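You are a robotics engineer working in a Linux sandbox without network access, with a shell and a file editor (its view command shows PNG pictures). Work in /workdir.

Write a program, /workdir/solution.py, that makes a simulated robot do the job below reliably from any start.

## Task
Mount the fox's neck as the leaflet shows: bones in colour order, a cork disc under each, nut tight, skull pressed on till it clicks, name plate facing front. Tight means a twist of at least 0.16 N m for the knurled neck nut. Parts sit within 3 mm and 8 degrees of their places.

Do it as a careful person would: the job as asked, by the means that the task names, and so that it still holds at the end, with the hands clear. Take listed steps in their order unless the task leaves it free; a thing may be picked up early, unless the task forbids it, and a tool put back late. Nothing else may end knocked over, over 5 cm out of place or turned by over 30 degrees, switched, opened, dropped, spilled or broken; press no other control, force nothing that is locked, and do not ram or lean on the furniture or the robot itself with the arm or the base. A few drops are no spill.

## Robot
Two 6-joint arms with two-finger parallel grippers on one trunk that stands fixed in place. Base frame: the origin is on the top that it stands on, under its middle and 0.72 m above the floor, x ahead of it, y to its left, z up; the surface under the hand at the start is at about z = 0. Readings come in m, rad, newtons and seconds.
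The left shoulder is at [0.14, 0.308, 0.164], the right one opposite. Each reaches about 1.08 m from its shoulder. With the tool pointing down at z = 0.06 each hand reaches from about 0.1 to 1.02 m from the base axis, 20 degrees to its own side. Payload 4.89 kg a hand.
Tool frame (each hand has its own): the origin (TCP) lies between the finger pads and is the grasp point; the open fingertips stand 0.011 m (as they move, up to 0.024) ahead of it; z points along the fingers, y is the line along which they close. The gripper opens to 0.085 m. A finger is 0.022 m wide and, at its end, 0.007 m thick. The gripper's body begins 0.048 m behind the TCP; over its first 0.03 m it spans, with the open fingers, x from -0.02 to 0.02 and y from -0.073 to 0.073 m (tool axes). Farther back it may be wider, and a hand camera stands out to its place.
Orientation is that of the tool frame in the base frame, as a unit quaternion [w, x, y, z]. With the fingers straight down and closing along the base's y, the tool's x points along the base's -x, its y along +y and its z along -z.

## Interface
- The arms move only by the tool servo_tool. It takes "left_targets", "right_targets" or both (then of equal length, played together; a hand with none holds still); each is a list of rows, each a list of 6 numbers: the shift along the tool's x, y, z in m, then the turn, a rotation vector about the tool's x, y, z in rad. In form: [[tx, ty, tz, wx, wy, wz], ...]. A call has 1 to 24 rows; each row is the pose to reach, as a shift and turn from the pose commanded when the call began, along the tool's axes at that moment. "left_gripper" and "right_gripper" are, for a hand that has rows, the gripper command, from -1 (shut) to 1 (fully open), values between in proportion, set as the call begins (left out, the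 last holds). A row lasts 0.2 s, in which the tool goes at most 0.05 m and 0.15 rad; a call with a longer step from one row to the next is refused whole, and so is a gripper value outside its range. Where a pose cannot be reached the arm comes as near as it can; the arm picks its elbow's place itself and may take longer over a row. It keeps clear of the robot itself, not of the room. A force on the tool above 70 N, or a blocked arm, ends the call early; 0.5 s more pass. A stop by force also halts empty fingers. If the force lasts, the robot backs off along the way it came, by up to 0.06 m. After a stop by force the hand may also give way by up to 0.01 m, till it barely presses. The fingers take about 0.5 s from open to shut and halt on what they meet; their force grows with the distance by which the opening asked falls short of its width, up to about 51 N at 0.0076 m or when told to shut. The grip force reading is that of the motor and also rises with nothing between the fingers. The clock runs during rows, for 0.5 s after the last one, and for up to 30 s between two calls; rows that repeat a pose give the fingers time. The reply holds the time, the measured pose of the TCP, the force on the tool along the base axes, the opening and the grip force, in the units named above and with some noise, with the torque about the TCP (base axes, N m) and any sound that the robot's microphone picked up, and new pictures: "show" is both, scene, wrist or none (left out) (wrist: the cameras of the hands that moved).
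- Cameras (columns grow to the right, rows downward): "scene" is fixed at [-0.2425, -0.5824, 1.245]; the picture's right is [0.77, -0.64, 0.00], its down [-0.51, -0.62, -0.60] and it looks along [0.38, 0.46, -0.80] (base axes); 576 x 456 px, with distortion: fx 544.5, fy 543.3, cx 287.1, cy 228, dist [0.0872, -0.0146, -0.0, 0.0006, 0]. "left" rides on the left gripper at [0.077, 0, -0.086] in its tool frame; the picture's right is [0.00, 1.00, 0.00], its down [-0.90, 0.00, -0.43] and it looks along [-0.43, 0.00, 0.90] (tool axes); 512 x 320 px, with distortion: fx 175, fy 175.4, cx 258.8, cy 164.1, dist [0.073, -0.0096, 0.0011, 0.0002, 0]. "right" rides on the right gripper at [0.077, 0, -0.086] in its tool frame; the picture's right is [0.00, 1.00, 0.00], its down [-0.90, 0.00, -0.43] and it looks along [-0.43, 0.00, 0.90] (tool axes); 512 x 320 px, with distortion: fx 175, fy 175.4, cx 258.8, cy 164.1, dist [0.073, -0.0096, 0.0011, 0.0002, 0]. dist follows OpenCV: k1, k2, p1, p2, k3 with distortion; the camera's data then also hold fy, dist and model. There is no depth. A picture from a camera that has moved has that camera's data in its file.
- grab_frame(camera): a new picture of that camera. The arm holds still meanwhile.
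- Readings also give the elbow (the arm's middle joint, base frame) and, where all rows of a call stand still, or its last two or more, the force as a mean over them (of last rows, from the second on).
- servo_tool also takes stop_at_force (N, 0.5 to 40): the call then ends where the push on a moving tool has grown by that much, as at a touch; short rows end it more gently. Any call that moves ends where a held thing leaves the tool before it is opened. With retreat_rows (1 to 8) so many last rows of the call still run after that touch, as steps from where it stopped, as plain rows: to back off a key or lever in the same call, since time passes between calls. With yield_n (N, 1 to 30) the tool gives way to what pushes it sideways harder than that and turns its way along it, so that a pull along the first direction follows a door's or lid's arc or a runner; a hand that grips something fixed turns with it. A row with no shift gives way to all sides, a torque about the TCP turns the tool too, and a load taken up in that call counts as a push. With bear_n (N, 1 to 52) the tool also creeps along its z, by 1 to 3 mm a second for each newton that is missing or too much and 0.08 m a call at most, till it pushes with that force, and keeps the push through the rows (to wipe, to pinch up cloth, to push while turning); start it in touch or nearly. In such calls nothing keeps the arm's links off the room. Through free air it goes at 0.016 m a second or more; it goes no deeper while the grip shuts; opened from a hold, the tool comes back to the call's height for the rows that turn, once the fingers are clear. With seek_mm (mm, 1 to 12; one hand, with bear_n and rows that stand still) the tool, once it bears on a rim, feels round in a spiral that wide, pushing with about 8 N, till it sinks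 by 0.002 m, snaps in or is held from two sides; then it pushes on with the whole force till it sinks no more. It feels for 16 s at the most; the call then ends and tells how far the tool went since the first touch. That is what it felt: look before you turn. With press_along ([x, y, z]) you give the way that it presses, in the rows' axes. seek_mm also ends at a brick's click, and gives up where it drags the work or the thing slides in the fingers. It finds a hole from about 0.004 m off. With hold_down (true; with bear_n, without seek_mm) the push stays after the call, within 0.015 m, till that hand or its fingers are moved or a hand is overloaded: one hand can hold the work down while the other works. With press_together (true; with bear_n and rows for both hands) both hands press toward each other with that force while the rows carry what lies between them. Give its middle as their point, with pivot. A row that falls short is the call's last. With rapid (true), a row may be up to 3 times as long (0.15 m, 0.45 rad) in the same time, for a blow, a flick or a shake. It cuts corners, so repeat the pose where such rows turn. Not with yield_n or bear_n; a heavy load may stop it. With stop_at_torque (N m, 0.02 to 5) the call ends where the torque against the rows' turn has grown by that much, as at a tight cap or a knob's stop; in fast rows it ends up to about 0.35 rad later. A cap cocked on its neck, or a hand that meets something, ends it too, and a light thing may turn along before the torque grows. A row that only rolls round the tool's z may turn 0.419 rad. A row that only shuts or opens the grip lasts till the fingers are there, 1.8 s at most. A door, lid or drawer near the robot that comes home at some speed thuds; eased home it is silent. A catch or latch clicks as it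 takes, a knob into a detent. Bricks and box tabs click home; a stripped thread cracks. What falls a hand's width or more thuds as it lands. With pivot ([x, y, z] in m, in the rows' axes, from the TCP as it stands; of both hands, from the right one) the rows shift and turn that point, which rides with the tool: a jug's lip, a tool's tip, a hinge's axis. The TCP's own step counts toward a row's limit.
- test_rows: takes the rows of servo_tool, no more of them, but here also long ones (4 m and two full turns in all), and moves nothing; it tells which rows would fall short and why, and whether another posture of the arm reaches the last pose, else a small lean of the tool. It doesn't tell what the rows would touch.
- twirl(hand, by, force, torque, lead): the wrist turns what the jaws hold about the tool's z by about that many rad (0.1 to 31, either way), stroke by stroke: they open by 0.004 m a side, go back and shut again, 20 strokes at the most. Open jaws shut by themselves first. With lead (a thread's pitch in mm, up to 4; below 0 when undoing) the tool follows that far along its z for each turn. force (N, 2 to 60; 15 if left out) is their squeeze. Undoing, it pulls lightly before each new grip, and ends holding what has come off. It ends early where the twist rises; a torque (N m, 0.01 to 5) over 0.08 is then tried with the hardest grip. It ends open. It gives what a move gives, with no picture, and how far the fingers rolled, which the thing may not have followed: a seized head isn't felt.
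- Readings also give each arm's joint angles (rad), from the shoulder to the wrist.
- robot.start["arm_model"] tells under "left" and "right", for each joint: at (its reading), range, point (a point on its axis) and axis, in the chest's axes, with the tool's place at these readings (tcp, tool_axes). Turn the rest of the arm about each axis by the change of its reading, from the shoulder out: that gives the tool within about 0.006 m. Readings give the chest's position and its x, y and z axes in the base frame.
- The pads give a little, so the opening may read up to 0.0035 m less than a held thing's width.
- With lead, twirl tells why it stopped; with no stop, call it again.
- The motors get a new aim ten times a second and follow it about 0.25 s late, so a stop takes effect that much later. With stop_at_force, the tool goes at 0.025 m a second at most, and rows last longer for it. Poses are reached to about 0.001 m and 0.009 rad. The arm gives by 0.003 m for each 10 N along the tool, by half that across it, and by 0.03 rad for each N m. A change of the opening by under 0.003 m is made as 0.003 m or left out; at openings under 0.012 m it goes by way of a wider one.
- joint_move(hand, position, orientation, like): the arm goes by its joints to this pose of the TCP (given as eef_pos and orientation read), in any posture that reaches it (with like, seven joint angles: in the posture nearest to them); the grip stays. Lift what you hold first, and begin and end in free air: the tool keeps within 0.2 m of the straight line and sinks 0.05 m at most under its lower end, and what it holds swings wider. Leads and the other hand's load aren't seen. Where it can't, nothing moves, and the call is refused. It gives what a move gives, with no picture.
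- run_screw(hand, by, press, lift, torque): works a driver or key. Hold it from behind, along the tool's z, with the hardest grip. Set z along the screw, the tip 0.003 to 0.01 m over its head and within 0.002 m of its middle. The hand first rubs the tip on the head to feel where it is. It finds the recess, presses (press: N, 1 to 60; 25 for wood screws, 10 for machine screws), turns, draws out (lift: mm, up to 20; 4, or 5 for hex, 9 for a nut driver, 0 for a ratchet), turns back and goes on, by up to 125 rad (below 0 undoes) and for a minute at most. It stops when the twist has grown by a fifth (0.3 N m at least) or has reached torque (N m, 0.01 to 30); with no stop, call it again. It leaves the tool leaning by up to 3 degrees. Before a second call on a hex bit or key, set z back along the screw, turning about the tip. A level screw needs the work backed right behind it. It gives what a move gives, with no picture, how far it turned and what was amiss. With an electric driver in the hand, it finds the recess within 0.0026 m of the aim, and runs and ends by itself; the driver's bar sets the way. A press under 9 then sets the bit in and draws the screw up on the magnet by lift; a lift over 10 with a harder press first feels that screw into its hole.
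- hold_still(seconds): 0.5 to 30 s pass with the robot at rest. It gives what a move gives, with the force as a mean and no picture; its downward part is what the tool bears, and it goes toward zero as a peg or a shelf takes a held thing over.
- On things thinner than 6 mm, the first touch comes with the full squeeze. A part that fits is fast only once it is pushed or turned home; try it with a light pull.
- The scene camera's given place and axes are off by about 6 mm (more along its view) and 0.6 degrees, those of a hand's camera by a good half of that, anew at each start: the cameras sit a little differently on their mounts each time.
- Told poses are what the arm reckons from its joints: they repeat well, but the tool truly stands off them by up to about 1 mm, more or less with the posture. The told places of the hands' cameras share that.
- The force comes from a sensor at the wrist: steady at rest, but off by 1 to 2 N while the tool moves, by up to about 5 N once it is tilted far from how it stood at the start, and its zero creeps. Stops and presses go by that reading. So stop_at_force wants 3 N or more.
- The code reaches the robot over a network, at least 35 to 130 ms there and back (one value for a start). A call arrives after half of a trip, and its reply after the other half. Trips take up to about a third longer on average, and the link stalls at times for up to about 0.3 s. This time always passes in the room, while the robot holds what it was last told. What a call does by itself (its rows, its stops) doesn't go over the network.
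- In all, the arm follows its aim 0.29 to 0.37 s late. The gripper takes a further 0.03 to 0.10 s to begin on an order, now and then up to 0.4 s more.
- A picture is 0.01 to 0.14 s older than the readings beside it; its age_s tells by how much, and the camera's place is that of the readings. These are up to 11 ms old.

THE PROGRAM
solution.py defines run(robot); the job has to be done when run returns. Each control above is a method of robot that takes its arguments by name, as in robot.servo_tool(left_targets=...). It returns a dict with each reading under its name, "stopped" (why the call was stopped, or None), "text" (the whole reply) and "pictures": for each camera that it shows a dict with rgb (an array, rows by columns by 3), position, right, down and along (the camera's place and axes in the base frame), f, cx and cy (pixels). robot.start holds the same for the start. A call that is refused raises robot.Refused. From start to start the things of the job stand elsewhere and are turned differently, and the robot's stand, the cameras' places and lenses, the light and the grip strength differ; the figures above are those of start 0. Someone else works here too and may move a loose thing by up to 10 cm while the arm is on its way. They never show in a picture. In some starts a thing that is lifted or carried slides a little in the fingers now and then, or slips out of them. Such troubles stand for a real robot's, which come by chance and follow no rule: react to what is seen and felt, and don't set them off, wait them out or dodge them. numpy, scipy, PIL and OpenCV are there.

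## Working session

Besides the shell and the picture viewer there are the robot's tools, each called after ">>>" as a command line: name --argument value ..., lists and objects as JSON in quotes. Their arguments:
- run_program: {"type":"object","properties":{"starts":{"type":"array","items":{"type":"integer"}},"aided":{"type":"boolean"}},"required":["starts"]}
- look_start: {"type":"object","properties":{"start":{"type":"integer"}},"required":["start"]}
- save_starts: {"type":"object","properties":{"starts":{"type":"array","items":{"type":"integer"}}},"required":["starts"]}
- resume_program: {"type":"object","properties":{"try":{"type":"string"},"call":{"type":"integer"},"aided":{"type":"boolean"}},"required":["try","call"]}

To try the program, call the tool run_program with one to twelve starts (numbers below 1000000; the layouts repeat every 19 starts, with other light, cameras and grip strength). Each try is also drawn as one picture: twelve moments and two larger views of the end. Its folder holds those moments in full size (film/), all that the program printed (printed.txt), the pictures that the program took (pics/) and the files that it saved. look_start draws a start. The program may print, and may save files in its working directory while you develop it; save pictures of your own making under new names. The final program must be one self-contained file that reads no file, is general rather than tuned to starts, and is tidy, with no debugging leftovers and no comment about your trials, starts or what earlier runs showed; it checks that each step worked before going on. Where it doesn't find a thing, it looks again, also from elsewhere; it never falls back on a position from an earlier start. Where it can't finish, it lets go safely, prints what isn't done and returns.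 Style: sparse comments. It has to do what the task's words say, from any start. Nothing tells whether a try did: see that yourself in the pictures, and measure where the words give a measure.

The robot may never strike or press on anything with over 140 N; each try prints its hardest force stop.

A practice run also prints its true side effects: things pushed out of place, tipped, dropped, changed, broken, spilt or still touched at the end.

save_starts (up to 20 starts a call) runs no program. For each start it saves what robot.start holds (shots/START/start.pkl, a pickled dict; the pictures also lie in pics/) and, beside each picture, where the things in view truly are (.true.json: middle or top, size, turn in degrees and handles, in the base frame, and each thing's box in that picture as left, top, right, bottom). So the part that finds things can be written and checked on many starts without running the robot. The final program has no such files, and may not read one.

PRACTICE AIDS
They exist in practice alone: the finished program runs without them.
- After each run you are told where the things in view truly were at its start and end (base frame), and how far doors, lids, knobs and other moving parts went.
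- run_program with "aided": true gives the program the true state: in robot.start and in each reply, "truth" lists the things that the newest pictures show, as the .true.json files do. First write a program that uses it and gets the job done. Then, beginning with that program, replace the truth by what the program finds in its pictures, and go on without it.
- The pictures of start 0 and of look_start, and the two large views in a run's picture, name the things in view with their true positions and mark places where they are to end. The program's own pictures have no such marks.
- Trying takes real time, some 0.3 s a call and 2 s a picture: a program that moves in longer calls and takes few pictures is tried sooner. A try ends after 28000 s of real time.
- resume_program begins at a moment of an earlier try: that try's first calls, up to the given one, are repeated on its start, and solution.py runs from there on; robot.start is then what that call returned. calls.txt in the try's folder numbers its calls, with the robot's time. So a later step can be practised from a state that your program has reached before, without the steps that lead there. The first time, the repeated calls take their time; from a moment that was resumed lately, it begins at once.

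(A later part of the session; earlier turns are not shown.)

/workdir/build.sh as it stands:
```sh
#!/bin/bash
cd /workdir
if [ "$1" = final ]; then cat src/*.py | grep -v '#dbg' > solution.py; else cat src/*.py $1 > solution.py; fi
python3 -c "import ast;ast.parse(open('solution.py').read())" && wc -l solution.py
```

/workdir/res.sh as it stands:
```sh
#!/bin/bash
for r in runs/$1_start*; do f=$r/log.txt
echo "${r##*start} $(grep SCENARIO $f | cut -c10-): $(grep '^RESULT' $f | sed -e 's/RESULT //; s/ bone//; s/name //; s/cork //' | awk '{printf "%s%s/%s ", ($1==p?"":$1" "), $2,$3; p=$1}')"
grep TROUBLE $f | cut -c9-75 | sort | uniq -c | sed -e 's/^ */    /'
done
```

```bash
cd /workdir; ./build.sh final; ./res.sh 041 | cut -c1-300 | head -40; grep -h "put down collar" -A12 runs/041_*/log.txt | grep -c "put down"; for f in runs/041_*/log.txt; do grep -h "DROP collar\|put down collar\|found collar" $f | sed 's/DROP.*/|/; s/put down.*lean \([0-9]*\).*/p\1/; s/found.*lean \([0-9]*\).*/f\1/' | tr '\n' ' '; echo; done | head
```

```text
2132 solution.py
142 2: disc 0/758 teal 1/93 nut 1/109 
    3 disc not made out 
    1 late
143 1: collar 1/170 1/108 1/111 1/130 1/122 1/108 1/129 
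144 0: nut 4/345 0/249 
    1 it slipped out of the fingers 
    1 recover the right arm met something
    1 the nut did not sit in the fingers as it should 
    6 the right arm met something 
145 3: collar 1/114 1/111 1/116 nut 1/152 1/46 1/117 2/186 
    2 it slipped out of the fingers 
    1 the right arm met something 
12
f0 
f0 f0 | f180 p60 f180 p60 f0 | f180 p60 f0 | f180 p60 f0 | f180 p60 f0 | f180 p59 f0 | f180 p60 f0 | f180 p60 f0 
f0 
f0 | f180 p60 f0 | f180 p60 f0 | f180 p60 f0 p0 
```

```bash
cd /workdir; ls; ls runs | tail -20; wc -l src/*.py
```

```text
body.py
build.sh
chk.sh
crop.py
dev.py
dev2.py
dev3.py
e.py
ev.sh
fin.py
fing.py
fp.py
geo.py
geofit.py
kin.py
l2.sh
layouts.py
lg.sh
lib0.py
lib1.py
lib2.py
lib3.py
mkres.py
mock.py
o1.txt
o2.txt
o3.txt
o4.txt
off.py
pic.py
pics
q1.py
q10.py
q11.py
q2.py
q3.py
q4.py
q5.py
q6.py
q7.py
q8.py
q9.py
refcal.pkl
refcal.py
refcal2.pkl
res.json
res.sh
runs
scen1.py
scen2.py
scen3.py
scen4.py
scen5.py
scen6.py
scen7.py
scen8.py
scen_lib.py
scen_slots
shots
show.py
skullfit.py
skullref.pkl
solution.py
solution_039.py
src
src_016
src_024
src_025
src_027
src_030
src_031
src_038
src_040
src_mid
st.py
start0
sub.py
sum22.py
t.py
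t10.py
t11.py
t12.py
t13.py
t14.py
t15.py
t16.py
t17.py
t18.py
t19.py
t2.py
t20.py
t21.py
t22.py
t23.py
t24.py
t25.py
t26.py
t27.py
t28.py
t29.py
t3.py
t30.py
t31.py
t32.py
t33.py
t34.py
t35.py
t36.py
t37.py
t4.py
t5.py
t6.py
t7.py
t8.py
t9.py
v
039_start57
039_start58
039_start59
039_start60
039_start61
039_start62
039_start63
039_start64
039_start65
039_start66
040_start138
040_start139
040_start140
040_start141
040_start58
040_start65
041_start142
041_start143
041_start144
041_start145
    92 src/a_base.py
    20 src/a_debug.py
   214 src/b_parts.py
   179 src/c_view.py
   312 src/d_sight.py
   170 src/e_linkage.py
   213 src/f_arm.py
   257 src/g_scene.py
    75 src/h_grasp.py
   142 src/i_cell.py
   205 src/j_handler.py
   309 src/k_job.py
  2188 total
```

```bash
cd /workdir; ls runs/041_start144; cat runs/041_start144/printed.txt | head -60; wc -l runs/041_start144/log.txt
```

```text
calls.txt
film
film.png
log.txt
pics
printed.txt
solution.py
v001.pkl
v002.pkl
v003.pkl
v004.pkl
v005.pkl
v006.pkl
v007.pkl
v008.pkl
v009.pkl
v010.pkl
v011.pkl
v012.pkl
v013.pkl
v014.pkl
v015.pkl
v016.pkl
v017.pkl
v018.pkl
v019.pkl
v020.pkl
v021.pkl
v022.pkl
v023.pkl
v024.pkl
v025.pkl
v026.pkl
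v027.pkl
v028.pkl
v029.pkl
v030.pkl
v031.pkl
v032.pkl
v033.pkl
v034.pkl
v035.pkl
v036.pkl
v037.pkl
v038.pkl
v039.pkl
v040.pkl
v041.pkl
v042.pkl
v043.pkl
v044.pkl
v045.pkl
v046.pkl
v047.pkl
v048.pkl
v049.pkl
v050.pkl
v051.pkl
v052.pkl
v053.pkl
v054.pkl
v055.pkl
v056.pkl
v057.pkl
v058.pkl
v059.pkl
v060.pkl
v061.pkl
v062.pkl
v063.pkl
v064.pkl
v065.pkl
v066.pkl
v067.pkl
v068.pkl
v069.pkl
v070.pkl
v071.pkl
v072.pkl
v073.pkl
v074.pkl
v075.pkl
v076.pkl
v077.pkl
v078.pkl
v079.pkl
v080.pkl
v081.pkl
v082.pkl
v083.pkl
v084.pkl
v085.pkl
v086.pkl
v087.pkl
v088.pkl
v089.pkl
v090.pkl
v091.pkl
v092.pkl
359 runs/041_start144/log.txt
```

```bash
cd /workdir; cat runs/041_start144/log.txt | cut -c1-220 | head -200
```

```text
   1.1 l 2 T [433.1 560.8 329.8] e [ 0.   0.  -0.2] F [0.1 0.2 0.1] w 85.3
   2.2 r 2 T [385.5  47.8 330.4] e [-0.2  0.1  0.4] F [ 0.2 -0.4 -0.2] w 85.3
   4.3 r 7 T [437.3 -80.  335.7] e [0.1 0.  0.3] F [-0.4 -0.5  0.5] w 85.3
   view v001
   6.7 r 8 T [ 436.8 -250.2  285.2] e [-0.4 -0.2 -0.2] F [-0.6  0.   0.7] w 85.3
   view v002
  10.9 l 17 T [437.   80.5 335.5] e [-0.2  0.5  0.1] F [0.4 0.4 0.6] w 85.3
   view v003
  13.4 l 8 T [437.4 250.  285.5] e [0.2 0.  0.1] F [ 0.5 -0.4  0.5] w 85.3
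   view v004
leaflet 0.99 252
board [330.   2.   9.] plinth [(0.91, array([288.1, 109.9]))]
stand skull [0.9, 0.42, 0.4, 0.4, 0.39, 0.37, 0.36, 0.34, 0.31, 0.3]
found skull [429.9 139.4  12. ] yaw 92 lean 0 sure 0.90
stand name plate [1.13, 0.4, 0.34, 0.33, 0.31, 0.27, 0.26, 0.24, 0.22, 0.22]
found name plate [192.1 109.6  14. ] yaw 90 lean 0 sure 1.13
stand cork disc [0.95, 0.95, 0.94, 0.94, 0.94, 0.92, 0.91, 0.9, 0.66, 0.43]
found cork disc [339.2 274.5  18. ] yaw 0 lean 0 sure 0.95
found cork disc [279.  394.7  18. ] yaw 0 lean 0 sure 0.95
found cork disc [278.7 334.7  18. ] yaw 0 lean 0 sure 0.94
found cork disc [280.9 275.8  18. ] yaw 0 lean 0 sure 0.94
found cork disc [339.4 334.4  18. ] yaw 0 lean 0 sure 0.94
found cork disc [218.6 394.3  18. ] yaw 0 lean 0 sure 0.92
found cork disc [219.1 334.5  18. ] yaw 0 lean 0 sure 0.91
found cork disc [218.8 274.8  18. ] yaw 0 lean 0 sure 0.90
found collar [395.9 334.2   9. ] yaw 0 lean 0 sure 0.92
found purple bone [ 366.2 -378.     9. ] yaw -88 lean 0 sure 0.74
found blue bone [ 290.3 -290.     9. ] yaw -93 lean 0 sure 0.83
found teal bone [ 454.2 -299.6    9. ] yaw -71 lean 0 sure 0.86
found green bone [ 215.  -289.3    9. ] yaw -92 lean 0 sure 0.81
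found yellow bone [ 367.4 -312.3    9. ] yaw 157 lean 0 sure 0.89
found orange bone [ 214.7 -377.4    9. ] yaw -91 lean 0 sure 0.89
found red bone [ 215.3 -189.4    9. ] yaw -92 lean 0 sure 0.90
found pink bone [ 290.5 -377.4    9. ] yaw -90 lean 0 sure 0.91
found nut [440.1  -0.1   9. ] yaw 0 lean 0 sure 0.78
  46.5 l 12 T [270.6 489.9 300.5] e [ 0.6 -0.1  0.5] F [0.7 0.7 0.2] w 85.3
  51.4 r 20 T [263.4 148.4 195.9] e [ 0.5  0.4 -0.6] F [ 2.2 -1.5 -0.2] w 85.3
   view v005
  53.4 r 6 T [368.6 148.2 196.2] e [ 0.7 -0.4 -0.3] F [ 2.  -1.5  0.1] w 85.3
   view v006
  55.2 r 5 T [307.8 123.5 229.4] e [-0.2  0.2 -0.1] F [ 2.2 -1.2 -0.3] w 85.3
   view v007
calibrated right [ 0.7 -1.3 -1.5 -2.2 -2.2 -5.6] [299.9  79.7  33. ] 0.84
  60.7 r 19 T [ 350.6 -359.5  299.9] e [ 0.6  0.5 -0.1] F [ 1.5 -1.   0.3] w 85.3
  64.1 l 13 T [307.4 156.4 196.8] e [-0.1  0.4  0.3] F [0.  3.1 1.1] w 85.3
   view v008
  66.2 l 6 T [395.4  98.9 196.2] e [-0.3 -0.2 -0.3] F [-0.3  3.7  1. ] w 85.3
   view v009
  68.0 l 5 T [332.  111.  229.5] e [0.3 0.4 0. ] F [0.3 2.6 0.6] w 85.3
   view v010
calibrated left [-0.8 -2.1  5.2 -2.6 -1.1  1.1] [299.6  79.5  33.1] 0.79
SCENARIO 0
  72.4 l 14 T [269.6 490.3 299.3] e [-0.4  0.3 -0.7] F [ 0.1  0.7 -0.2] w 85.3
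  76.7 r 17 T [439.7  -0.2  95.2] e [-0.4 -0.1 -0.2] F [ 0.6 -0.6  0.3] w 85.3
   view v011
take nut [440.6   0.2   9. ] [0. 0. 0.] yaw 0.00 tilt 0.00
  78.1 r 3 T [440.4   0.1  70.5] e [-0.2 -0.1  0.1] F [ 0.1 -0.1  0.2] w 35.7
  80.2 r 7 T [441.    0.4  43.8] e [0.5 0.2 0.4] F [ 0.5 -0.5  0.3] w 35.7 4
  82.1 r 6 T [440.6   0.1  35. ] e [ 0.1 -0.1 -0.4] F [0.5 0.  0.5] w 35.7 4
  83.6 r 3 T [440.6   0.1  35. ] e [ 0.1 -0.1 -0.4] F [ 0.5 -0.1  0.7] w 26.0
  85.9 r 8 P [440.3   0.   69.4] e [-0.2 -0.2 -0. ] F [ 0.1 -0.2 -0.1] w 26.0
  88.9 r 11 P [300.2  79.4 277.3] e [ 0.4 -0.2  0.3] F [ 0.9  0.3 -0.2] w 26.0
   view v012
plinth 0.88 0.4
in hand nut [ 0.2 -0.   0. ] [0. 0. 0.] 0.65
  93.7 r 14 P [531.8   9.   49.3] e [-0.1  0.1  0.2] F [-1.8 -1.2  2.4] w 26.0
DROP nut [531.8   9.   49.3]
  95.0 r 3 T [535.3  15.1  85.9] e [ 0.3  0.1 -0.4] F [ 0.5 -0.9  0.5] w 37.5
  96.1 r 2 T [535.2  14.9 116. ] e [ 0.2 -0.1 -0.3] F [ 0.  -0.5  0.3] w 37.5
 100.8 r 17 T [451.2   6.9 105.5] e [ 0.2  0.5 -0.1] F [ 0.6 -0.8  0.4] w 85.3
 104.5 r 15 T [381.9  -9.4  94.6] e [-0.   0.2  0.2] F [0.9 0.  0.4] w 85.3
   view v013
 107.9 r 13 T [369.9 -29.7  98.2] e [-0.1  0.3  0.2] F [0.3 0.1 0.2] w 85.3
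   view v014
 111.4 r 13 T [346.6 -30.5  94.6] e [ 0.2 -0.5  0.2] F [ 1.   0.1 -0.5] w 85.3
   view v015
 114.8 r 13 T [358.7 -50.3  94.6] e [0.5 0.2 0.2] F [ 0.3  0.7 -0.5] w 85.3
   view v016
 118.3 r 13 T [382.3 -50.3  94. ] e [ 0.4  0.1 -0.4] F [-0.7  0.1  0.4] w 85.3
   view v017
identify nut []
 123.7 r 16 T [ 350.4 -359.9  300.7] e [0.4 0.1 0.7] F [ 1.6 -1.5  0. ] w 85.3
 126.8 l 12 T [437.1 249.1 285.8] e [-0.1 -0.9  0.4] F [0.7 0.7 0.2] w 85.3
   view v018
 129.3 l 8 T [436.5  79.9 335.5] e [-0.7 -0.1  0.1] F [0.7 0.8 0.4] w 85.3
   view v019
 133.4 l 16 T [270.8 490.5 299.8] e [ 0.8  0.5 -0.2] F [0.6 0.6 0.3] w 85.3
 137.1 r 15 T [ 437.4 -249.7  285.7] e [0.2 0.3 0.3] F [-0.8 -0.5  0.9] w 85.3
   view v020
 139.6 r 8 T [436.9 -79.5 335.1] e [-0.3  0.5 -0.3] F [-0.2 -0.6  0.5] w 85.3
   view v021
found nut [513.8 -29.4  -0. ] yaw 0 lean 0 sure 0.00
 146.6 r 17 T [511.1 -33.7 123.6] e [-0.4 -0.3 -0.6] F [ 0.2 -0.5  0.8] w 85.3
 148.3 r 5 T [513.2 -29.3  88.7] e [-0.6  0.1 -0.3] F [0.8 0.1 0.7] w 85.3
   view v022
 151.8 r 13 T [501.8  -8.9  85.2] e [-0.3  0.  -0.2] F [ 1.6 -0.7 -0.3] w 85.3
   view v023
 155.2 r 13 T [490.  -30.1  85.4] e [-0.2 -0.7 -0. ] F [ 1.6  0.7 -0.7] w 85.3
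   view v024
 158.7 r 13 T [502.1 -49.6  85.3] e [ 0.   0.3 -0.1] F [ 0.1  0.6 -0.2] w 85.3
   view v025
 162.1 r 13 T [525.6 -50.1  85.4] e [-0.2 -0.3 -0. ] F [-0.5  0.   0.6] w 85.3
   view v026
identify nut [(0.8, 180), (0.55, 35), (0.55, 0), (0.32, 90), (0.04, 35), (0.11, 90), (0.0, 0), (0.02, 90), (-0.0, 11)]
found nut [513.6 -30.3  13. ] yaw 180 lean 180 sure 0.80
 169.4 r 16 T [ 350.9 -359.9  300. ] e [0.9 0.1 0. ] F [ 1.4 -1.3  0.2] w 85.3
lay ready nut right of 98 width 26.0
 174.8 r 19 T [526.  -37.8  81.3] e [ 0.1 -0.3 -0.2] F [-1.7 -1.   0.6] w 85.3
   view v027
take nut [513.1 -29.8  13. ] [  0. 180.   0.] yaw -0.52 tilt 1.05
 176.2 r 3 T [525.2 -36.9  56.1] e [-0.3 -0.  -0.4] F [-1.6 -0.6  0.8] w 36.3
 178.0 r 7 T [527.4 -32.8  39.6] e [ 2.   4.1 10.2] F [-1.7 -0.3  0.6] w 36.3 4 the right wrist leant on something, up to 72 N hardest press of base, trunk or arm so far: 68 N stops so far: 1 stopped in row 7 (right hand
 180.9 r 11 T [528.8 -30.   27.9] e [1.4 2.8 6.4] F [-2.3 -0.4  0.7] w 36.3 4 the right wrist leant on something, up to 53 N hardest press of base, trunk or arm so far: 68 N stops so far: 1
 181.8 r 4 T [528.8 -30.3  28.2] e [-43.2  28.  -24.3] F [-1.4 -0.4  0.8] w 36.3 the right wrist leant on something, up to 47 N hardest press of base, trunk or arm so far: 68 N stops so far: 2 stopped in row 2 (right han
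TROUBLE the right arm met something 
 183.2 r 3 T [528.8 -30.2  28.2] e [0.  0.1 0. ] F [-1.8 -0.3  1. ] w 36.3 the right wrist leant on something, up to 6 N hardest press of base, trunk or arm so far: 68 N stops so far: 2
 184.1 r 4 T [534.6 -33.4  33.5] e [-38.7  21.9 -26.2] F [-1.2 -0.5  0.9] w 36.3 the right wrist leant on something, up to 48 N hardest press of base, trunk or arm so far: 68 N stops so far: 3 stopped in row 3 (right han
TROUBLE recover the right arm met something
 189.0 r 20 T [513.2 -29.8 145.4] e [0.4 0.4 0.2] F [ 0.4 -0.8  0.6] w 84.9 the right wrist leant on something, up to 13 N hardest press of base, trunk or arm so far: 68 N stops so far: 3
 190.5 r 4 T [513.7 -29.4  83.8] e [ 0.6  0.4 -0.2] F [ 0.6 -0.2  0.7] w 84.9 hardest press of base, trunk or arm so far: 68 N stops so far: 3
   view v028
 194.0 r 13 T [501.2  -9.1  80.2] e [-0.2  0.2 -0.2] F [ 0.9 -1.2 -0.1] w 84.9 hardest press of base, trunk or arm so far: 68 N stops so far: 3
   view v029
 197.5 r 13 T [489.3 -29.9  80.1] e [-0.2 -0.1 -0.3] F [ 0.6  0.1 -0.4] w 84.9 hardest press of base, trunk or arm so far: 68 N stops so far: 3
   view v030
 200.9 r 13 T [501.4 -49.5  80.3] e [ 0.   0.8 -0.1] F [ 0.2  0.2 -0.9] w 84.9 hardest press of base, trunk or arm so far: 68 N stops so far: 3
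   view v031
 204.4 r 13 T [525.2 -50.7  80.5] e [ 0.1 -0.5  0.1] F [-0.3  0.   0.5] w 84.9 hardest press of base, trunk or arm so far: 68 N stops so far: 3
   view v032
identify nut [(0.79, 180), (0.5, 90), (0.63, 0), (0.63, 35), (-0.02, 35), (-0.08, 90), (-0.04, 0), (-0.01, 90), (-0.02, 49), (-0.04, 90), (-0.1, 5)]
found nut [514.2 -28.5  13. ] yaw 180 lean 180 sure 0.79
 212.5 r 17 T [ 350.  -360.3  298.8] e [ 0.  -0.3 -1.2] F [ 1.8 -1.1  0.5] w 84.9 hardest press of base, trunk or arm so far: 68 N stops so far: 3
drag nut right [514.2 -28.5   4. ] [ 10.4 -38.6   0. ] width 26
 219.6 r 18 T [513.5 -28.2  84.6] e [-0.7  0.3 -0.6] F [ 0.7 -0.3  0.5] w 35.7 hardest press of base, trunk or arm so far: 68 N stops so far: 3
 224.7 r 22 T [513.7 -28.8  24.5] e [-0.2 -0.4 -0.5] F [ 0.2 -0.1  0.3] w 35.7 4 hardest press of base, trunk or arm so far: 68 N stops so far: 3
 226.2 r 3 T [513.7 -28.9  24.6] e [-0.2 -0.5 -0.4] F [ 0.  -0.3  0.7] w 25.7 hardest press of base, trunk or arm so far: 68 N stops so far: 3
 228.9 r 10 T [524.6 -67.   27.7] e [ 0.3  0.  -0.3] F [ 0.4  0.5 -0.1] w 25.7 8 hardest press of base, trunk or arm so far: 68 N stops so far: 3
 230.4 r 3 T [524.6 -66.9  27.7] e [ 0.3  0.1 -0.3] F [0.5 0.2 0.6] w 36.3 hardest press of base, trunk or arm so far: 68 N stops so far: 3
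 232.0 r 4 T [524.3 -67.1  88.1] e [-0.1 -0.1  0.1] F [-0.4  0.1  0. ] w 36.3 hardest press of base, trunk or arm so far: 68 N stops so far: 3
 236.6 r 17 T [519.8 -49.5  83.9] e [ 0.2 -0.6 -0.3] F [ 1.1 -0.4  0.1] w 84.9 hardest press of base, trunk or arm so far: 68 N stops so far: 3
 237.9 r 3 T [519.3 -48.4  84.2] e [-0.  -0.6  0.2] F [-0.2 -0.9  0.2] w 84.9 hardest press of base, trunk or arm so far: 68 N stops so far: 3
   view v033
 241.4 r 13 T [507.4 -27.3  80.1] e [-0.2 -0.  -0.3] F [ 1.1 -0.4  0.2] w 84.9 hardest press of base, trunk or arm so far: 68 N stops so far: 3
   view v034
 244.9 r 13 T [496.2 -47.7  80.3] e [ 0.5  0.1 -0.1] F [ 0.8  0.2 -0.6] w 84.9 hardest press of base, trunk or arm so far: 68 N stops so far: 3
   view v035
 248.4 r 13 T [507.8 -68.6  80.3] e [ 0.2 -0.3 -0.1] F [-0.2  0.1 -0.3] w 84.9 hardest press of base, trunk or arm so far: 68 N stops so far: 3
   view v036
 251.9 r 13 T [531.2 -67.9  80.4] e [-0.1  0.3 -0. ] F [-0.7  0.   0.8] w 84.9 hardest press of base, trunk or arm so far: 68 N stops so far: 3
   view v037
identify nut [(0.34, 90), (0.75, 180), (0.52, 35), (0.64, 0), (0.04, 90), (-0.03, 90), (-0.04, 90), (-0.01, 90), (-0.04, 111), (-0.01, 104), (0.01, 105), (0.01, 64)]
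found nut [525.2 -68.2  13. ] yaw 180 lean 180 sure 0.75
 260.0 r 17 T [ 349.9 -360.2  299.8] e [-0.1 -0.2 -0.2] F [ 1.4 -0.9  0.5] w 84.9 hardest press of base, trunk or arm so far: 68 N stops so far: 3
lay ready nut right of 129 width 26.0
 265.0 r 15 T [539.2 -68.6  81.1] e [-0.2 -0.4 -0.4] F [-0.8 -1.   1.3] w 84.9 hardest press of base, trunk or arm so far: 68 N stops so far: 3
   view v038
take nut [525.4 -67.8  13. ] [  0. 180.   0.] yaw 0.00 tilt 1.05
 266.5 r 3 T [539.6 -67.6  56.1] e [-0.1  0.2 -0.4] F [-0.9 -0.9  1.2] w 36.0 hardest press of base, trunk or arm so far: 68 N stops so far: 3
 268.6 r 7 T [539.6 -67.5  29.7] e [-0.1  0.3  0.3] F [-0.7 -1.1  1.3] w 36.0 4 hardest press of base, trunk or arm so far: 68 N stops so far: 3
 270.3 r 5 T [539.  -67.8  21.4] e [-0.7 -0.  -0.1] F [-1.  -1.1  1.5] w 36.0 4 hardest press of base, trunk or arm so far: 68 N stops so far: 3
 272.4 r 3 T [539.3 -67.8  21.8] e [-0.4 -0.   0.3] F [-0.9 -1.1  1.7] w 26.0 hardest press of base, trunk or arm so far: 68 N stops so far: 3
 274.7 r 8 P [525.  -67.8  72.9] e [-0.8 -0.   0.2] F [-0.8 -0.9  0.2] w 26.0 hardest press of base, trunk or arm so far: 68 N stops so far: 3
put down nut [450.  -99.3  20.6] yaw 90 lean 75
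 279.9 r 21 P [458.7 -96.5 198.7] e [0.  0.5 0.4] F [ 1.1 -0.9 -0.1] w 26.0 hardest press of base, trunk or arm so far: 68 N stops so far: 3
 282.6 r 10 P [450.3 -98.9  80.7] e [0.3 0.4 0.1] F [ 1.8 -1.  -0.9] w 26.0 hardest press of base, trunk or arm so far: 68 N stops so far: 3
 285.7 r 12 P [450.3 -99.2  28.4] e [ 0.2 -0.  -0.2] F [ 1.7 -1.1  0.5] w 26.0 4 hardest press of base, trunk or arm so far: 68 N stops so far: 3
 287.6 r 11 P [450.4 -99.   22.9] e [0.3 0.2 8.3] F [ 1.6 -0.8  0.2] w 26.0 3.5 hardest press of base, trunk or arm so far: 68 N stops so far: 3 stopped in row 7 (right hand): the force on the tool changed by as much as 
 289.1 r 3 T [450.4 -86.9  34. ] e [0.3 0.2 0. ] F [ 1.4 -1.2  0.4] w 36.3 hardest press of base, trunk or arm so far: 68 N stops so far: 3
 290.8 r 5 T [450.1 -44.8  76.4] e [ 0.  -0.2 -0. ] F [ 1.7 -1.7 -0.6] w 36.3 hardest press of base, trunk or arm so far: 68 N stops so far: 3
 293.9 r 10 T [462.9 -87.6 101.7] e [ 0.6 -0.3  0. ] F [ 0.7 -0.8  0.9] w 85.3 hardest press of base, trunk or arm so far: 68 N stops so far: 3
   view v039
 297.4 r 13 T [438.4 -87.2 101.5] e [-0.2 -0.  -0.2] F [ 1.  -0.1 -0.2] w 85.3 hardest press of base, trunk or arm so far: 68 N stops so far: 3
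   view v040
 300.9 r 13 T [ 426.7 -107.7  101.8] e [-0.  -0.   0.1] F [ 0.9  0.3 -0.6] w 85.3 hardest press of base, trunk or arm so far: 68 N stops so far: 3
   view v041
 304.4 r 13 T [ 438.5 -127.9  101.5] e [-0.1  0.3 -0.2] F [0.1 0.6 0.4] w 85.3 hardest press of base, trunk or arm so far: 68 N stops so far: 3
   view v042
 307.9 r 13 T [ 462.2 -128.1  101.7] e [-0.1  0.   0. ] F [-0.7 -0.1  0.5] w 85.3 hardest press of base, trunk or arm so far: 68 N stops so far: 3
   view v043
identify nut [(0.51, 180), (0.88, 0), (0.68, 35), (0.35, 90), (-0.07, 90), (-0.09, 90), (-0.09, 90), (-0.09, 90)]
found nut [452.1 -92.2   9. ] yaw 0 lean 0 sure 0.88
 314.9 r 17 T [453.2 -99.   95.2] e [-0.2 -0.5  0.2] F [0.1 0.  0.4] w 85.3 hardest press of base, trunk or arm so far: 68 N stops so far: 3
 316.6 r 5 T [452.5 -92.5  95.2] e [ 0.4 -0.3 -0.2] F [-0.2 -0.3  0.9] w 85.3 hardest press of base, trunk or arm so far: 68 N stops so far: 3
   view v044
take nut [453. -92.   9.] [0. 0. 0.] yaw 0.00 tilt 0.00
 318.0 r 3 T [452.4 -92.4  70. ] e [-0.6 -0.4 -0.4] F [ 0.4 -0.2  0.5] w 36.3 hardest press of base, trunk or arm so far: 68 N stops so far: 3
 320.1 r 7 T [453.4 -92.2  43.3] e [ 0.6 -0.1  0. ] F [ 0.1 -0.3  0.5] w 36.3 4 hardest press of base, trunk or arm so far: 68 N stops so far: 3
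 321.9 r 5 T [453.5 -92.2  36. ] e [ 0.7 -0.1  0.6] F [ 0.8 -0.6  0.7] w 36.3 4 hardest press of base, trunk or arm so far: 68 N stops so far: 3
 323.3 r 3 T [453.5 -92.2  36.1] e [ 0.7 -0.1  0.7] F [ 0.  -0.7  3.1] w 24.8 hardest press of base, trunk or arm so far: 68 N stops so far: 3
 325.6 r 8 P [452.1 -92.3  68.8] e [-0.2 -0.2  0.5] F [ 0.1 -0.7 -0.2] w 24.8 hardest press of base, trunk or arm so far: 68 N stops so far: 3
 327.2 r 12 P [423.  -35.  164.8] e [ 123.  -114.6 -112.2] F [ 0.4 -0.3  0.7] w 19.2 heard: thud hardest press of base, trunk or arm so far: 68 N stops so far: 3 stopped in row 5 (right hand): the held thing left the too
TROUBLE it slipped out of the fingers 
 331.8 r 17 T [434.2 -17.  110.6] e [-0.1  0.2 -0.1] F [ 0.3 -0.3  0.8] w 85.3 hardest press of base, trunk or arm so far: 68 N stops so far: 3
 333.5 r 5 T [434.4 -13.6  94.6] e [-0.5  0.9  0.1] F [ 0.8 -0.8  0.7] w 85.3 hardest press of base, trunk or arm so far: 68 N stops so far: 3
   view v045
 337.0 r 13 T [411.5 -14.3  94.9] e [0.3 0.1 0.4] F [ 1.3 -0.4  0.1] w 85.3 hardest press of base, trunk or arm so far: 68 N stops so far: 3
   view v046
 340.5 r 13 T [399.4 -35.   94.1] e [ 0.  -0.1 -0.4] F [ 1.3  0.6 -0.4] w 85.3 hardest press of base, trunk or arm so far: 68 N stops so far: 3
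   view v047
 344.0 r 13 T [411.1 -55.1  94.6] e [-0.1  0.3  0.1] F [ 0.5  0.1 -0.4] w 85.3 hardest press of base, trunk or arm so far: 68 N stops so far: 3
```

View /workdir/runs/041_start144/film.png

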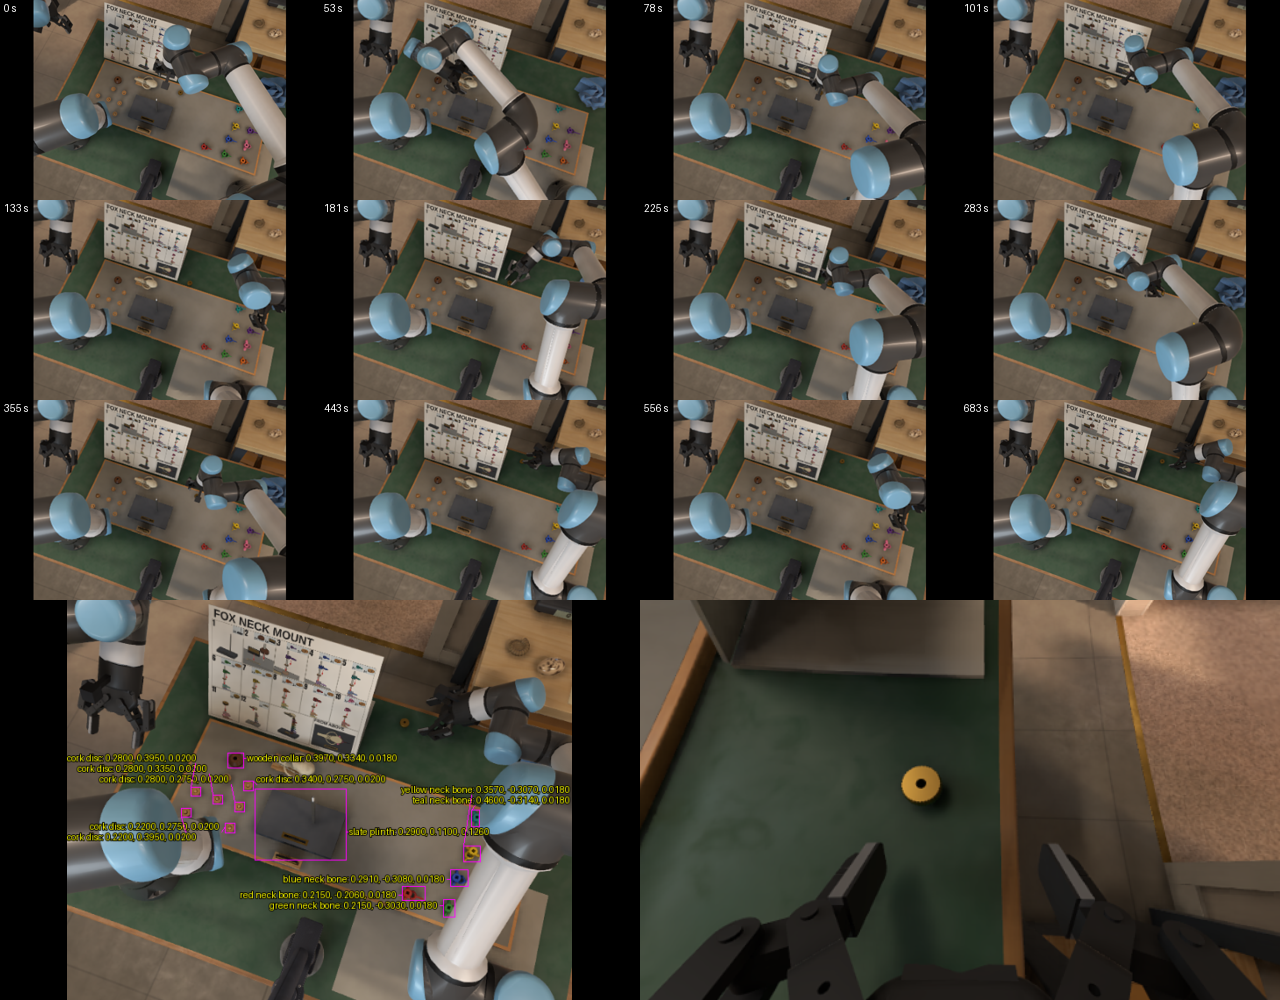

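```bash
cd /workdir; cat scen8.py scen4.py | head -150; diff -r src_040 src | head -200
```

```text
_drop = drop
def drop(J, part, home, rng):
    arm = J.arm_for(part); s = J.scene; T0 = target_of(J, arm, part)
    spot = J.spots.pop(0) if part is not COLLAR else None
    for k in range(3000):
        if part is COLLAR:
            p = np.r_[rng.uniform(0.33, 0.45), rng.uniform(-0.05, 0.4), rng.uniform(0.05, 0.08)]
            if s.obstacles().reach(p * [1, 1, 0.3]) < 0.03: continue
            goal = pose(p, hand_axes(rng.uniform(-3, 3), -0.95))
        else:
            p = np.r_[spot, 0.03 + k * 0.0002]
            goal = pose(p, hand_axes(rng.uniform(-3, 3), rng.uniform(-0.3, 0.9)))
        if arm.measurer()(arm.linkage.inverse(goal), arm.balls()) > 0.008 and arm.try_travel(goal): break
    closed, arm.part = arm.opening, None; T = arm.part_pose
    note('DROP', part.name, T[:3, 3] * 1e3)
    arm.send([moved(arm.aim, UP * 0.004 * k) for k in (1, 2, 3)], min(arm.grasp.width + 0.012, OPEN)); arm.send([moved(arm.aim, UP * 0.03)] * 2)
    s.note_slip(part, T if part is COLLAR else flat(0.37, -0.03, 0.1))
def run(robot):
    n = slot(); J = Job(robot); J.one_disc = True; J.prepare(); note('SCENARIO', n); rng = np.random.default_rng(n + 60)
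    plan, J.spots = [([NUT] * 5, [(0.535, 0.015), (0.65, -0.08), (0.51, -0.15), (0.6, 0.0), (0.13, -0.05)]),
                     ([COLLAR] * 7, []),
                     ([DISC, BONES[2], NUT, DISC, BONES[1], DISC], [(0.55, -0.02), (0.53, -0.28), (0.56, -0.3), (0.13, 0.12), (0.52, -0.33), (0.35, 0.49)]),
                     ([COLLAR] * 3 + [NUT] * 4, [(0.57, 0.01), (0.52, -0.02), (0.14, 0.03), (0.66, -0.2)])][n % 4]
    cycles(J, plan, rng, 1200)


import os
def target_of(J, arm, part):
    if part is PLATE: return arm.plinth @ moved(J.scene.seat(PLATE), (-0.03, 0, 0.031))
    yaw = np.pi if part is NUT else np.pi / 2 if part is SKULL else J.rod_yaw(arm) - np.pi
    return moved(arm.plinth @ J.over_rod(yaw), UP * 0.035)
def fetch(J, part):
    arm = J.arm_for(part); J.pick(part); J.present(arm, target_of(J, arm, part))
def drop(J, part, home, rng):
    arm = J.arm_for(part); T0 = target_of(J, arm, part); s = J.scene; near = rng.random() < 0.6
    for _ in range(3000):
        u = rng.random(); p = home + u * (T0[:3, 3] - home) + rng.normal(0, 0.025 if part is not PLATE else 0.05, 3)
        edge = covers(s.plinth, PLINTH_HALF + 0.02, p) and (part is SKULL or not covers(s.plinth, PLINTH_HALF - 0.008, p))
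        p[2] = rng.uniform(0.07, 0.14) if part is PLATE else rng.uniform(0.08, 0.26)
        if near and not edge or not covers(s.board, BOARD_HALF - 0.015, p): continue
        goal = pose(p, rot((0, 0, rng.normal(0, 0.4))) @ T0[:3, :3]) @ inv(arm.in_hand)
        if arm.measurer()(arm.linkage.inverse(goal), arm.balls()) > 0.02 and arm.try_travel(goal): break
    closed, arm.part = arm.opening, None; T = arm.part_pose; d = np.r_[rng.normal(0, 0.003, 2), 0.004]
    note('DROP', part.name, T[:3, 3] * 1e3)
    arm.send([moved(arm.aim, d * k) for k in (1, 2, 3)], min(arm.grasp.width + 0.008, OPEN)); arm.send([arm.aim] * 2, closed)
    s.note_slip(part, T)
def cycles(J, parts, rng, limit=1100):
    homes, dead, t0 = {}, set(), J.reply['time_s']
    for part in parts:
        if part in dead or J.reply['time_s'] - t0 > limit: continue
        arm = J.arm_for(part)
        for a in J.arms:
            if a.part and a.part is not part: J.attempt('free', J.recover)
        if not arm.part:
            J.until = 1e9; homes.setdefault(part, J.whereabouts(part).T[:3, 3].copy())
            if not retry(J, part): dead.add(part); continue
        t = J.reply['time_s']
        J.attempt('drop', drop, J, part, homes[part], rng)
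        k = retry(J, part); note('RESULT', part.name, k, '%.0f' % (J.reply['time_s'] - t))
        if not k and part is not DISC: dead.add(part)
class Late(BaseException): pass
_look = Arm.look
def look(self):
    if self.cell.reply['time_s'] > getattr(self.cell, 'until', 1e9): raise Late()
    return _look(self)
Arm.look = look
def retry(J, part):
    J.until = J.reply['time_s'] + 750
    for k in range(1, 6):
        try: fetch(J, part); return k
        except Late: note('TROUBLE late'); J.until = 1e9; J.attempt('free', J.recover); return 0
        except Exception as e:
            note('TROUBLE', e, '' if isinstance(e, Trouble) else traceback.format_exc())
            try: J.recover()
            except Exception as e: note('TROUBLE recover', e)
    return 0
def slot():
    for i in range(99):
        try: os.mkdir(f'/workdir/scen_slots/{i}'); return i
        except FileExistsError: pass
_where = Cell.whereabouts
def whereabouts(self, part):
    s = self.scene
    if part is not DISC or not getattr(self, 'one_disc', False): return _where(self, part)
    for _ in range(6):
        off = [t for t in s.of_kind(DISC) if not s.stand_under(DISC, t.T)]
        if not off and not s.missing(DISC): return _where(self, part)
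        if not off:
            real = s.of_kind; s.of_kind = lambda p: [t for t in real(p) if p is not DISC or not s.stand_under(DISC, t.T)]
            try: self.hunt(DISC)
            finally: del s.of_kind
        elif off[0].sure: return off[0]
        else: self.examine(off[0])
    raise Trouble('disc not made out')
Cell.whereabouts = whereabouts
PLANS = [[PLATE] * 8 + BONES[:4], [PLATE] * 8 + BONES[4:], [COLLAR] * 6 + [PLATE] * 4, [DISC] * 12, [b for b in BONES[:4] for _ in range(3)], [b for b in BONES[4:] for _ in range(3)], [NUT] * 9 + [DISC] * 4, [SKULL] * 6 + [NUT] * 4]
def run(robot):
    n = slot(); J = Job(robot); J.one_disc = True; J.prepare(); note('SCENARIO', n)
    cycles(J, PLANS[n % len(PLANS)], np.random.default_rng(n + int(abs(robot.start['right_eef_pos'][0]) * 1e4)))
diff -r src_040/b_parts.py src/b_parts.py
171c171
<            downs=[(0, 0, 1), (1, 0, 0), (5, 0, -7)])
---
>            downs=[(1, 0, 0), (0, 0, 1), (5, 0, -7)])
184a185,187
> # The leaflet leans back from the board's far edge.
> LEAFLET_FOOT = pose((BOARD_HALF[0] + 0.01, 0, -BOARD_TOP), rot((0, 0.62, 0)))
> LEAFLET_HALF = 0.21
diff -r src_040/d_sight.py src/d_sight.py
35a36,48
> def find_leaflet(views, board):
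>     """The room that the leaflet takes; all along the board's far edge if its white paper is not seen."""
>     y = np.arange(-0.6, 0.6, 0.002)
>     points = put(board @ LEAFLET_FOOT, np.stack(np.meshgrid([0], y, np.arange(0, 0.05, 0.002)), -1)[:, 0])
>     light = np.array([sample(v.rgb.min(2) * v.free / v.level, v.project(points)).max(1) for v in views])
>     aside = np.array([y - put(inv(board), v.T[:3, 3])[1] for v in views])
>     paper = np.average(np.clip(2 * light - 1.5, 0, 1), 0, ((light > 0.1) + 1e-6) / (0.1 ** 4 + aside ** 4))
>     share, middle = max((paper[np.abs(y - c) < LEAFLET_HALF].mean(), c) for c in y[np.abs(y) < 0.6 - LEAFLET_HALF])
>     note('leaflet %.2f %.0f' % (share, middle * 1e3))  #dbg
>     half, middle = (LEAFLET_HALF + 0.008, middle) if share > 0.75 else (0.6, 0)
>     return board @ LEAFLET_FOOT, [block(0.08, half, 0, 0.335, (0.08, middle))]
> 
> 
diff -r src_040/g_scene.py src/g_scene.py
8a9
> ROLLED = BOARD_HALF + (0.2, 0.1)
10,11d10
< # The leaflet leans back from the board's far edge.
< LEAFLET = pose((BOARD_HALF[0] + 0.01, 0, -BOARD_TOP), rot((0, 0.62, 0))), block(0.05, 0.6, 0, 0.335, (0.05, 0))
35,36c34,36
<         self.board = self.plinth = None
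<         self.loose, self.stands, self.mounted, self.misses, self.balks = [], [], [], [], []
---
>         self.board = self.plinth = self.leaflet = None
>         self.loose, self.stands, self.mounted = [], [], []
>         self.first_views, self.misses, self.balks = [], [], []
69c69
<         return TRUNK + [(self.board @ LEAFLET[0], [LEAFLET[1]])]
---
>         return TRUNK + [self.leaflet]
185c185
<         """What may be a missing part, lying any way up; the likeliest first."""
---
>         """What may be a missing part, lying any way up; first what is most like it and was not there before."""
187,189c187,195
<         found = self.sightings(views, part, part.rests[:2], self.board, SEARCHED)
<         found = distinct([(score - 0.15 * (stands.reach(Thing(part, T).middle) < 0.004), T)
<                           for score, T in found if score > 0.25 and covers(self.board, SEARCHED, T[:3, 3])], 0.03)
---
>         half = SEARCHED if part.period else ROLLED
>         found = self.sightings(views, part, part.rests[:2], self.board, half)
> 
>         def familiar(T):
>             earlier = max([0] + [match(view, part, T) for view in self.first_views])
>             return 0.7 * earlier + 0.1 * (stands.reach(Thing(part, T).middle) < 0.004)
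> 
>         found = distinct([(score - familiar(T), T) for score, T in found
>                           if score > 0.25 and covers(self.board, half, T[:3, 3])], 0.03)
diff -r src_040/h_grasp.py src/h_grasp.py
71a72
>         topples = part is COLLAR and lean_of(R) > 1.12
73c74
<             ways.append((lean_of(R) + 10 * drop, moved(part.resting(R), UP * drop)))
---
>             ways.append((lean_of(R) + 10 * drop + topples, moved(part.resting(R), UP * drop)))
diff -r src_040/i_cell.py src/i_cell.py
70a71
>         self.scene.first_views = self.scene.first_views or every
88a90
>         self.scene.leaflet = find_leaflet(every, board)
```

```bash
cd /workdir; cat runs/041_start144/log.txt | sed -n 200,360p | sed 's/hardest press of base, trunk or arm so far/HP/' | cut -c1-260 | grep -v "view v" | grep -n -B3 -A1 -E "leant|TROUBLE" | head -90; echo ======; cat runs/041_start145/log.txt | sed 's/hardest press of base, trunk or arm so far/HP/' | cut -c1-260 | grep -v "view v" | grep -n -B4 -A1 -E "leant|met some" | head -40
```

```text
11- 361.7 r 3 T [450.8 -85.4  35.5] e [-0.2  0.2  0.1] F [0.5 0.1 1.1] w 19.5 HP: 68 N stops so far: 3
12- 363.2 r 3 T [450.8 -85.4  35.5] e [-0.2  0.2  0.1] F [ 0.3 -0.4  0.8] w 36.3 HP: 68 N stops so far: 3
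13- 365.1 r 6 T [450.6 -85.6  95.2] e [-0.4  0.  -0.2] F [ 0.4 -0.3  0.8] w 36.3 HP: 68 N stops so far: 3
14:TROUBLE the nut did not sit in the fingers as it should 
15- 369.8 r 17 T [461.6 -68.9  93.9] e [-0.2 -0.4  0.2] F [ 0.4 -0.2  0.7] w 85.3 HP: 68 N stops so far: 3
--
62- 499.8 r 17 T [634.3 -82.1  89. ] e [-0.3  0.2  0.1] F [-0.7  0.5 -0.8] w 84.9 HP: 68 N stops so far: 3
63- 501.7 r 6 T [ 624.4 -106.1   64.1] e [-0.   0.7 -0.5] F [-0.4  0.7 -1.9] w 84.9 HP: 68 N stops so far: 3
64- 504.1 r 13 T [ 683.3 -105.4   27.9] e [ -2.4   1.6 -36.7] F [-1.1  0.8 -0.4] w 84.9 HP: 68 N stops so far: 4, the hardest at 70 N stopped in row 9 (right hand): the force on the tool passed its limit at 70 N (the readings are from after the stop); the command
65:TROUBLE the right arm met something 
66- 508.5 r 17 T [ 459.9 -253.6  169.7] e [-0.3 -0.1  0.9] F [ 0.3 -1.2  0.4] w 84.9 HP: 68 N stops so far: 4, the hardest at 70 N
--
74- 544.4 r 17 T [633.9 -81.7  88.8] e [-0.5  0.1  0. ] F [-0.4  0.8 -1.2] w 84.9 HP: 68 N stops so far: 4, the hardest at 70 N
75- 546.3 r 6 T [ 623.7 -105.9   64.4] e [-0.5  0.2 -0.2] F [ 0.3  1.3 -2. ] w 84.9 HP: 68 N stops so far: 4, the hardest at 70 N
76- 548.7 r 13 T [ 682.2 -104.1   26.9] e [ -3.3   2.3 -37.7] F [-1.1  0.2 -0.2] w 84.9 HP: 68 N stops so far: 5, the hardest at 163 N stopped in row 9 (right hand): the force on the tool passed its limit at 163 N (the readings are from after the stop); the comma
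77:TROUBLE the right arm met something 
78- 552.9 r 17 T [ 460.3 -252.9  169.6] e [0.4 0.3 0.8] F [ 0.5 -1.1  0.4] w 84.9 HP: 68 N stops so far: 5, the hardest at 163 N
--
86- 589.6 r 17 T [633.8 -82.6  88.6] e [-0.   0.  -0.2] F [-0.5  0.9 -0.9] w 84.9 HP: 68 N stops so far: 5, the hardest at 163 N
87- 591.5 r 6 T [ 624.  -107.2   64.1] e [ 0.5 -0.1 -0.5] F [ 0.8  0.7 -1.3] w 84.9 HP: 68 N stops so far: 5, the hardest at 163 N
88- 593.9 r 13 T [ 682.2 -106.5   27.7] e [ -2.6   0.9 -36.9] F [-0.3  0.4  0. ] w 84.9 HP: 68 N stops so far: 6, the hardest at 171 N stopped in row 9 (right hand): the force on the tool passed its limit at 171 N (the readings are from after the stop); the comma
89:TROUBLE the right arm met something 
90- 598.2 r 17 T [ 459.8 -254.6  170. ] e [ 0.3 -0.7  0.8] F [-0.3 -0.5  0.7] w 84.9 HP: 68 N stops so far: 6, the hardest at 171 N
--
98- 634.0 r 17 T [633.7 -82.2  88.7] e [-0.7  0.3 -0. ] F [-0.1  1.1 -0.4] w 84.9 HP: 68 N stops so far: 6, the hardest at 171 N
99- 635.9 r 6 T [ 623.9 -106.4   63.8] e [-0.2  0.5 -0.8] F [-0.4  1.3 -1.4] w 84.9 HP: 68 N stops so far: 6, the hardest at 171 N
100- 638.3 r 13 T [ 682.9 -105.2   27.8] e [ -2.5   1.9 -36.8] F [-0.9  0.8 -0.7] w 84.9 HP: 68 N stops so far: 7, the hardest at 171 N stopped in row 9 (right hand): the force on the tool passed its limit at 134 N (the readings are from after the stop); the comma
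101:TROUBLE the right arm met something 
102- 642.7 r 17 T [ 461.1 -254.4  169.6] e [ 1.  -0.9  0.9] F [ 0.5 -1.   0.8] w 84.9 HP: 68 N stops so far: 7, the hardest at 171 N
--
111- 678.9 r 17 T [635.3 -83.2  87.9] e [-0.1 -0.8 -1. ] F [ 0.1  0.8 -0.7] w 84.9 HP: 68 N stops so far: 7, the hardest at 171 N
112- 680.8 r 6 T [ 625.1 -107.5   63.8] e [-0.5 -0.5 -0.8] F [ 0.1  1.5 -1.7] w 84.9 HP: 68 N stops so far: 7, the hardest at 171 N
113- 683.1 r 13 T [ 683.9 -106.1   27.3] e [ -3.    1.1 -37.3] F [-2.3 -0.2 -0.3] w 84.9 HP: 68 N stops so far: 8, the hardest at 178 N stopped in row 9 (right hand): the force on the tool passed its limit at 178 N (the readings are from after the stop); the comma
114:TROUBLE the right arm met something 
115-RESULT nut 0 249
======
342-plinth 0.82 1.5
343-in hand nut [-1.1 -0.1 -0. ] [0. 0. 0.] 0.64
344-RESULT nut 1 117
345- 792.8 r 18 P [ 636.7 -164.7   27.3] e [-14.8  36.   21.8] F [-0.6  1.9  0.9] w 25.7 stops so far: 1, the hardest at 89 N stopped in row 17 (right hand): the force on the tool passed its limit at 89 N (the readings are from after the stop); the commanded pose 
346:TROUBLE the right arm met something 
347- 796.9 r 16 P [ 342.  -376.   282.6] e [-0.8  1.8  0.3] F [1.3 0.9 0.5] w 25.7 stops so far: 1, the hardest at 89 N
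```

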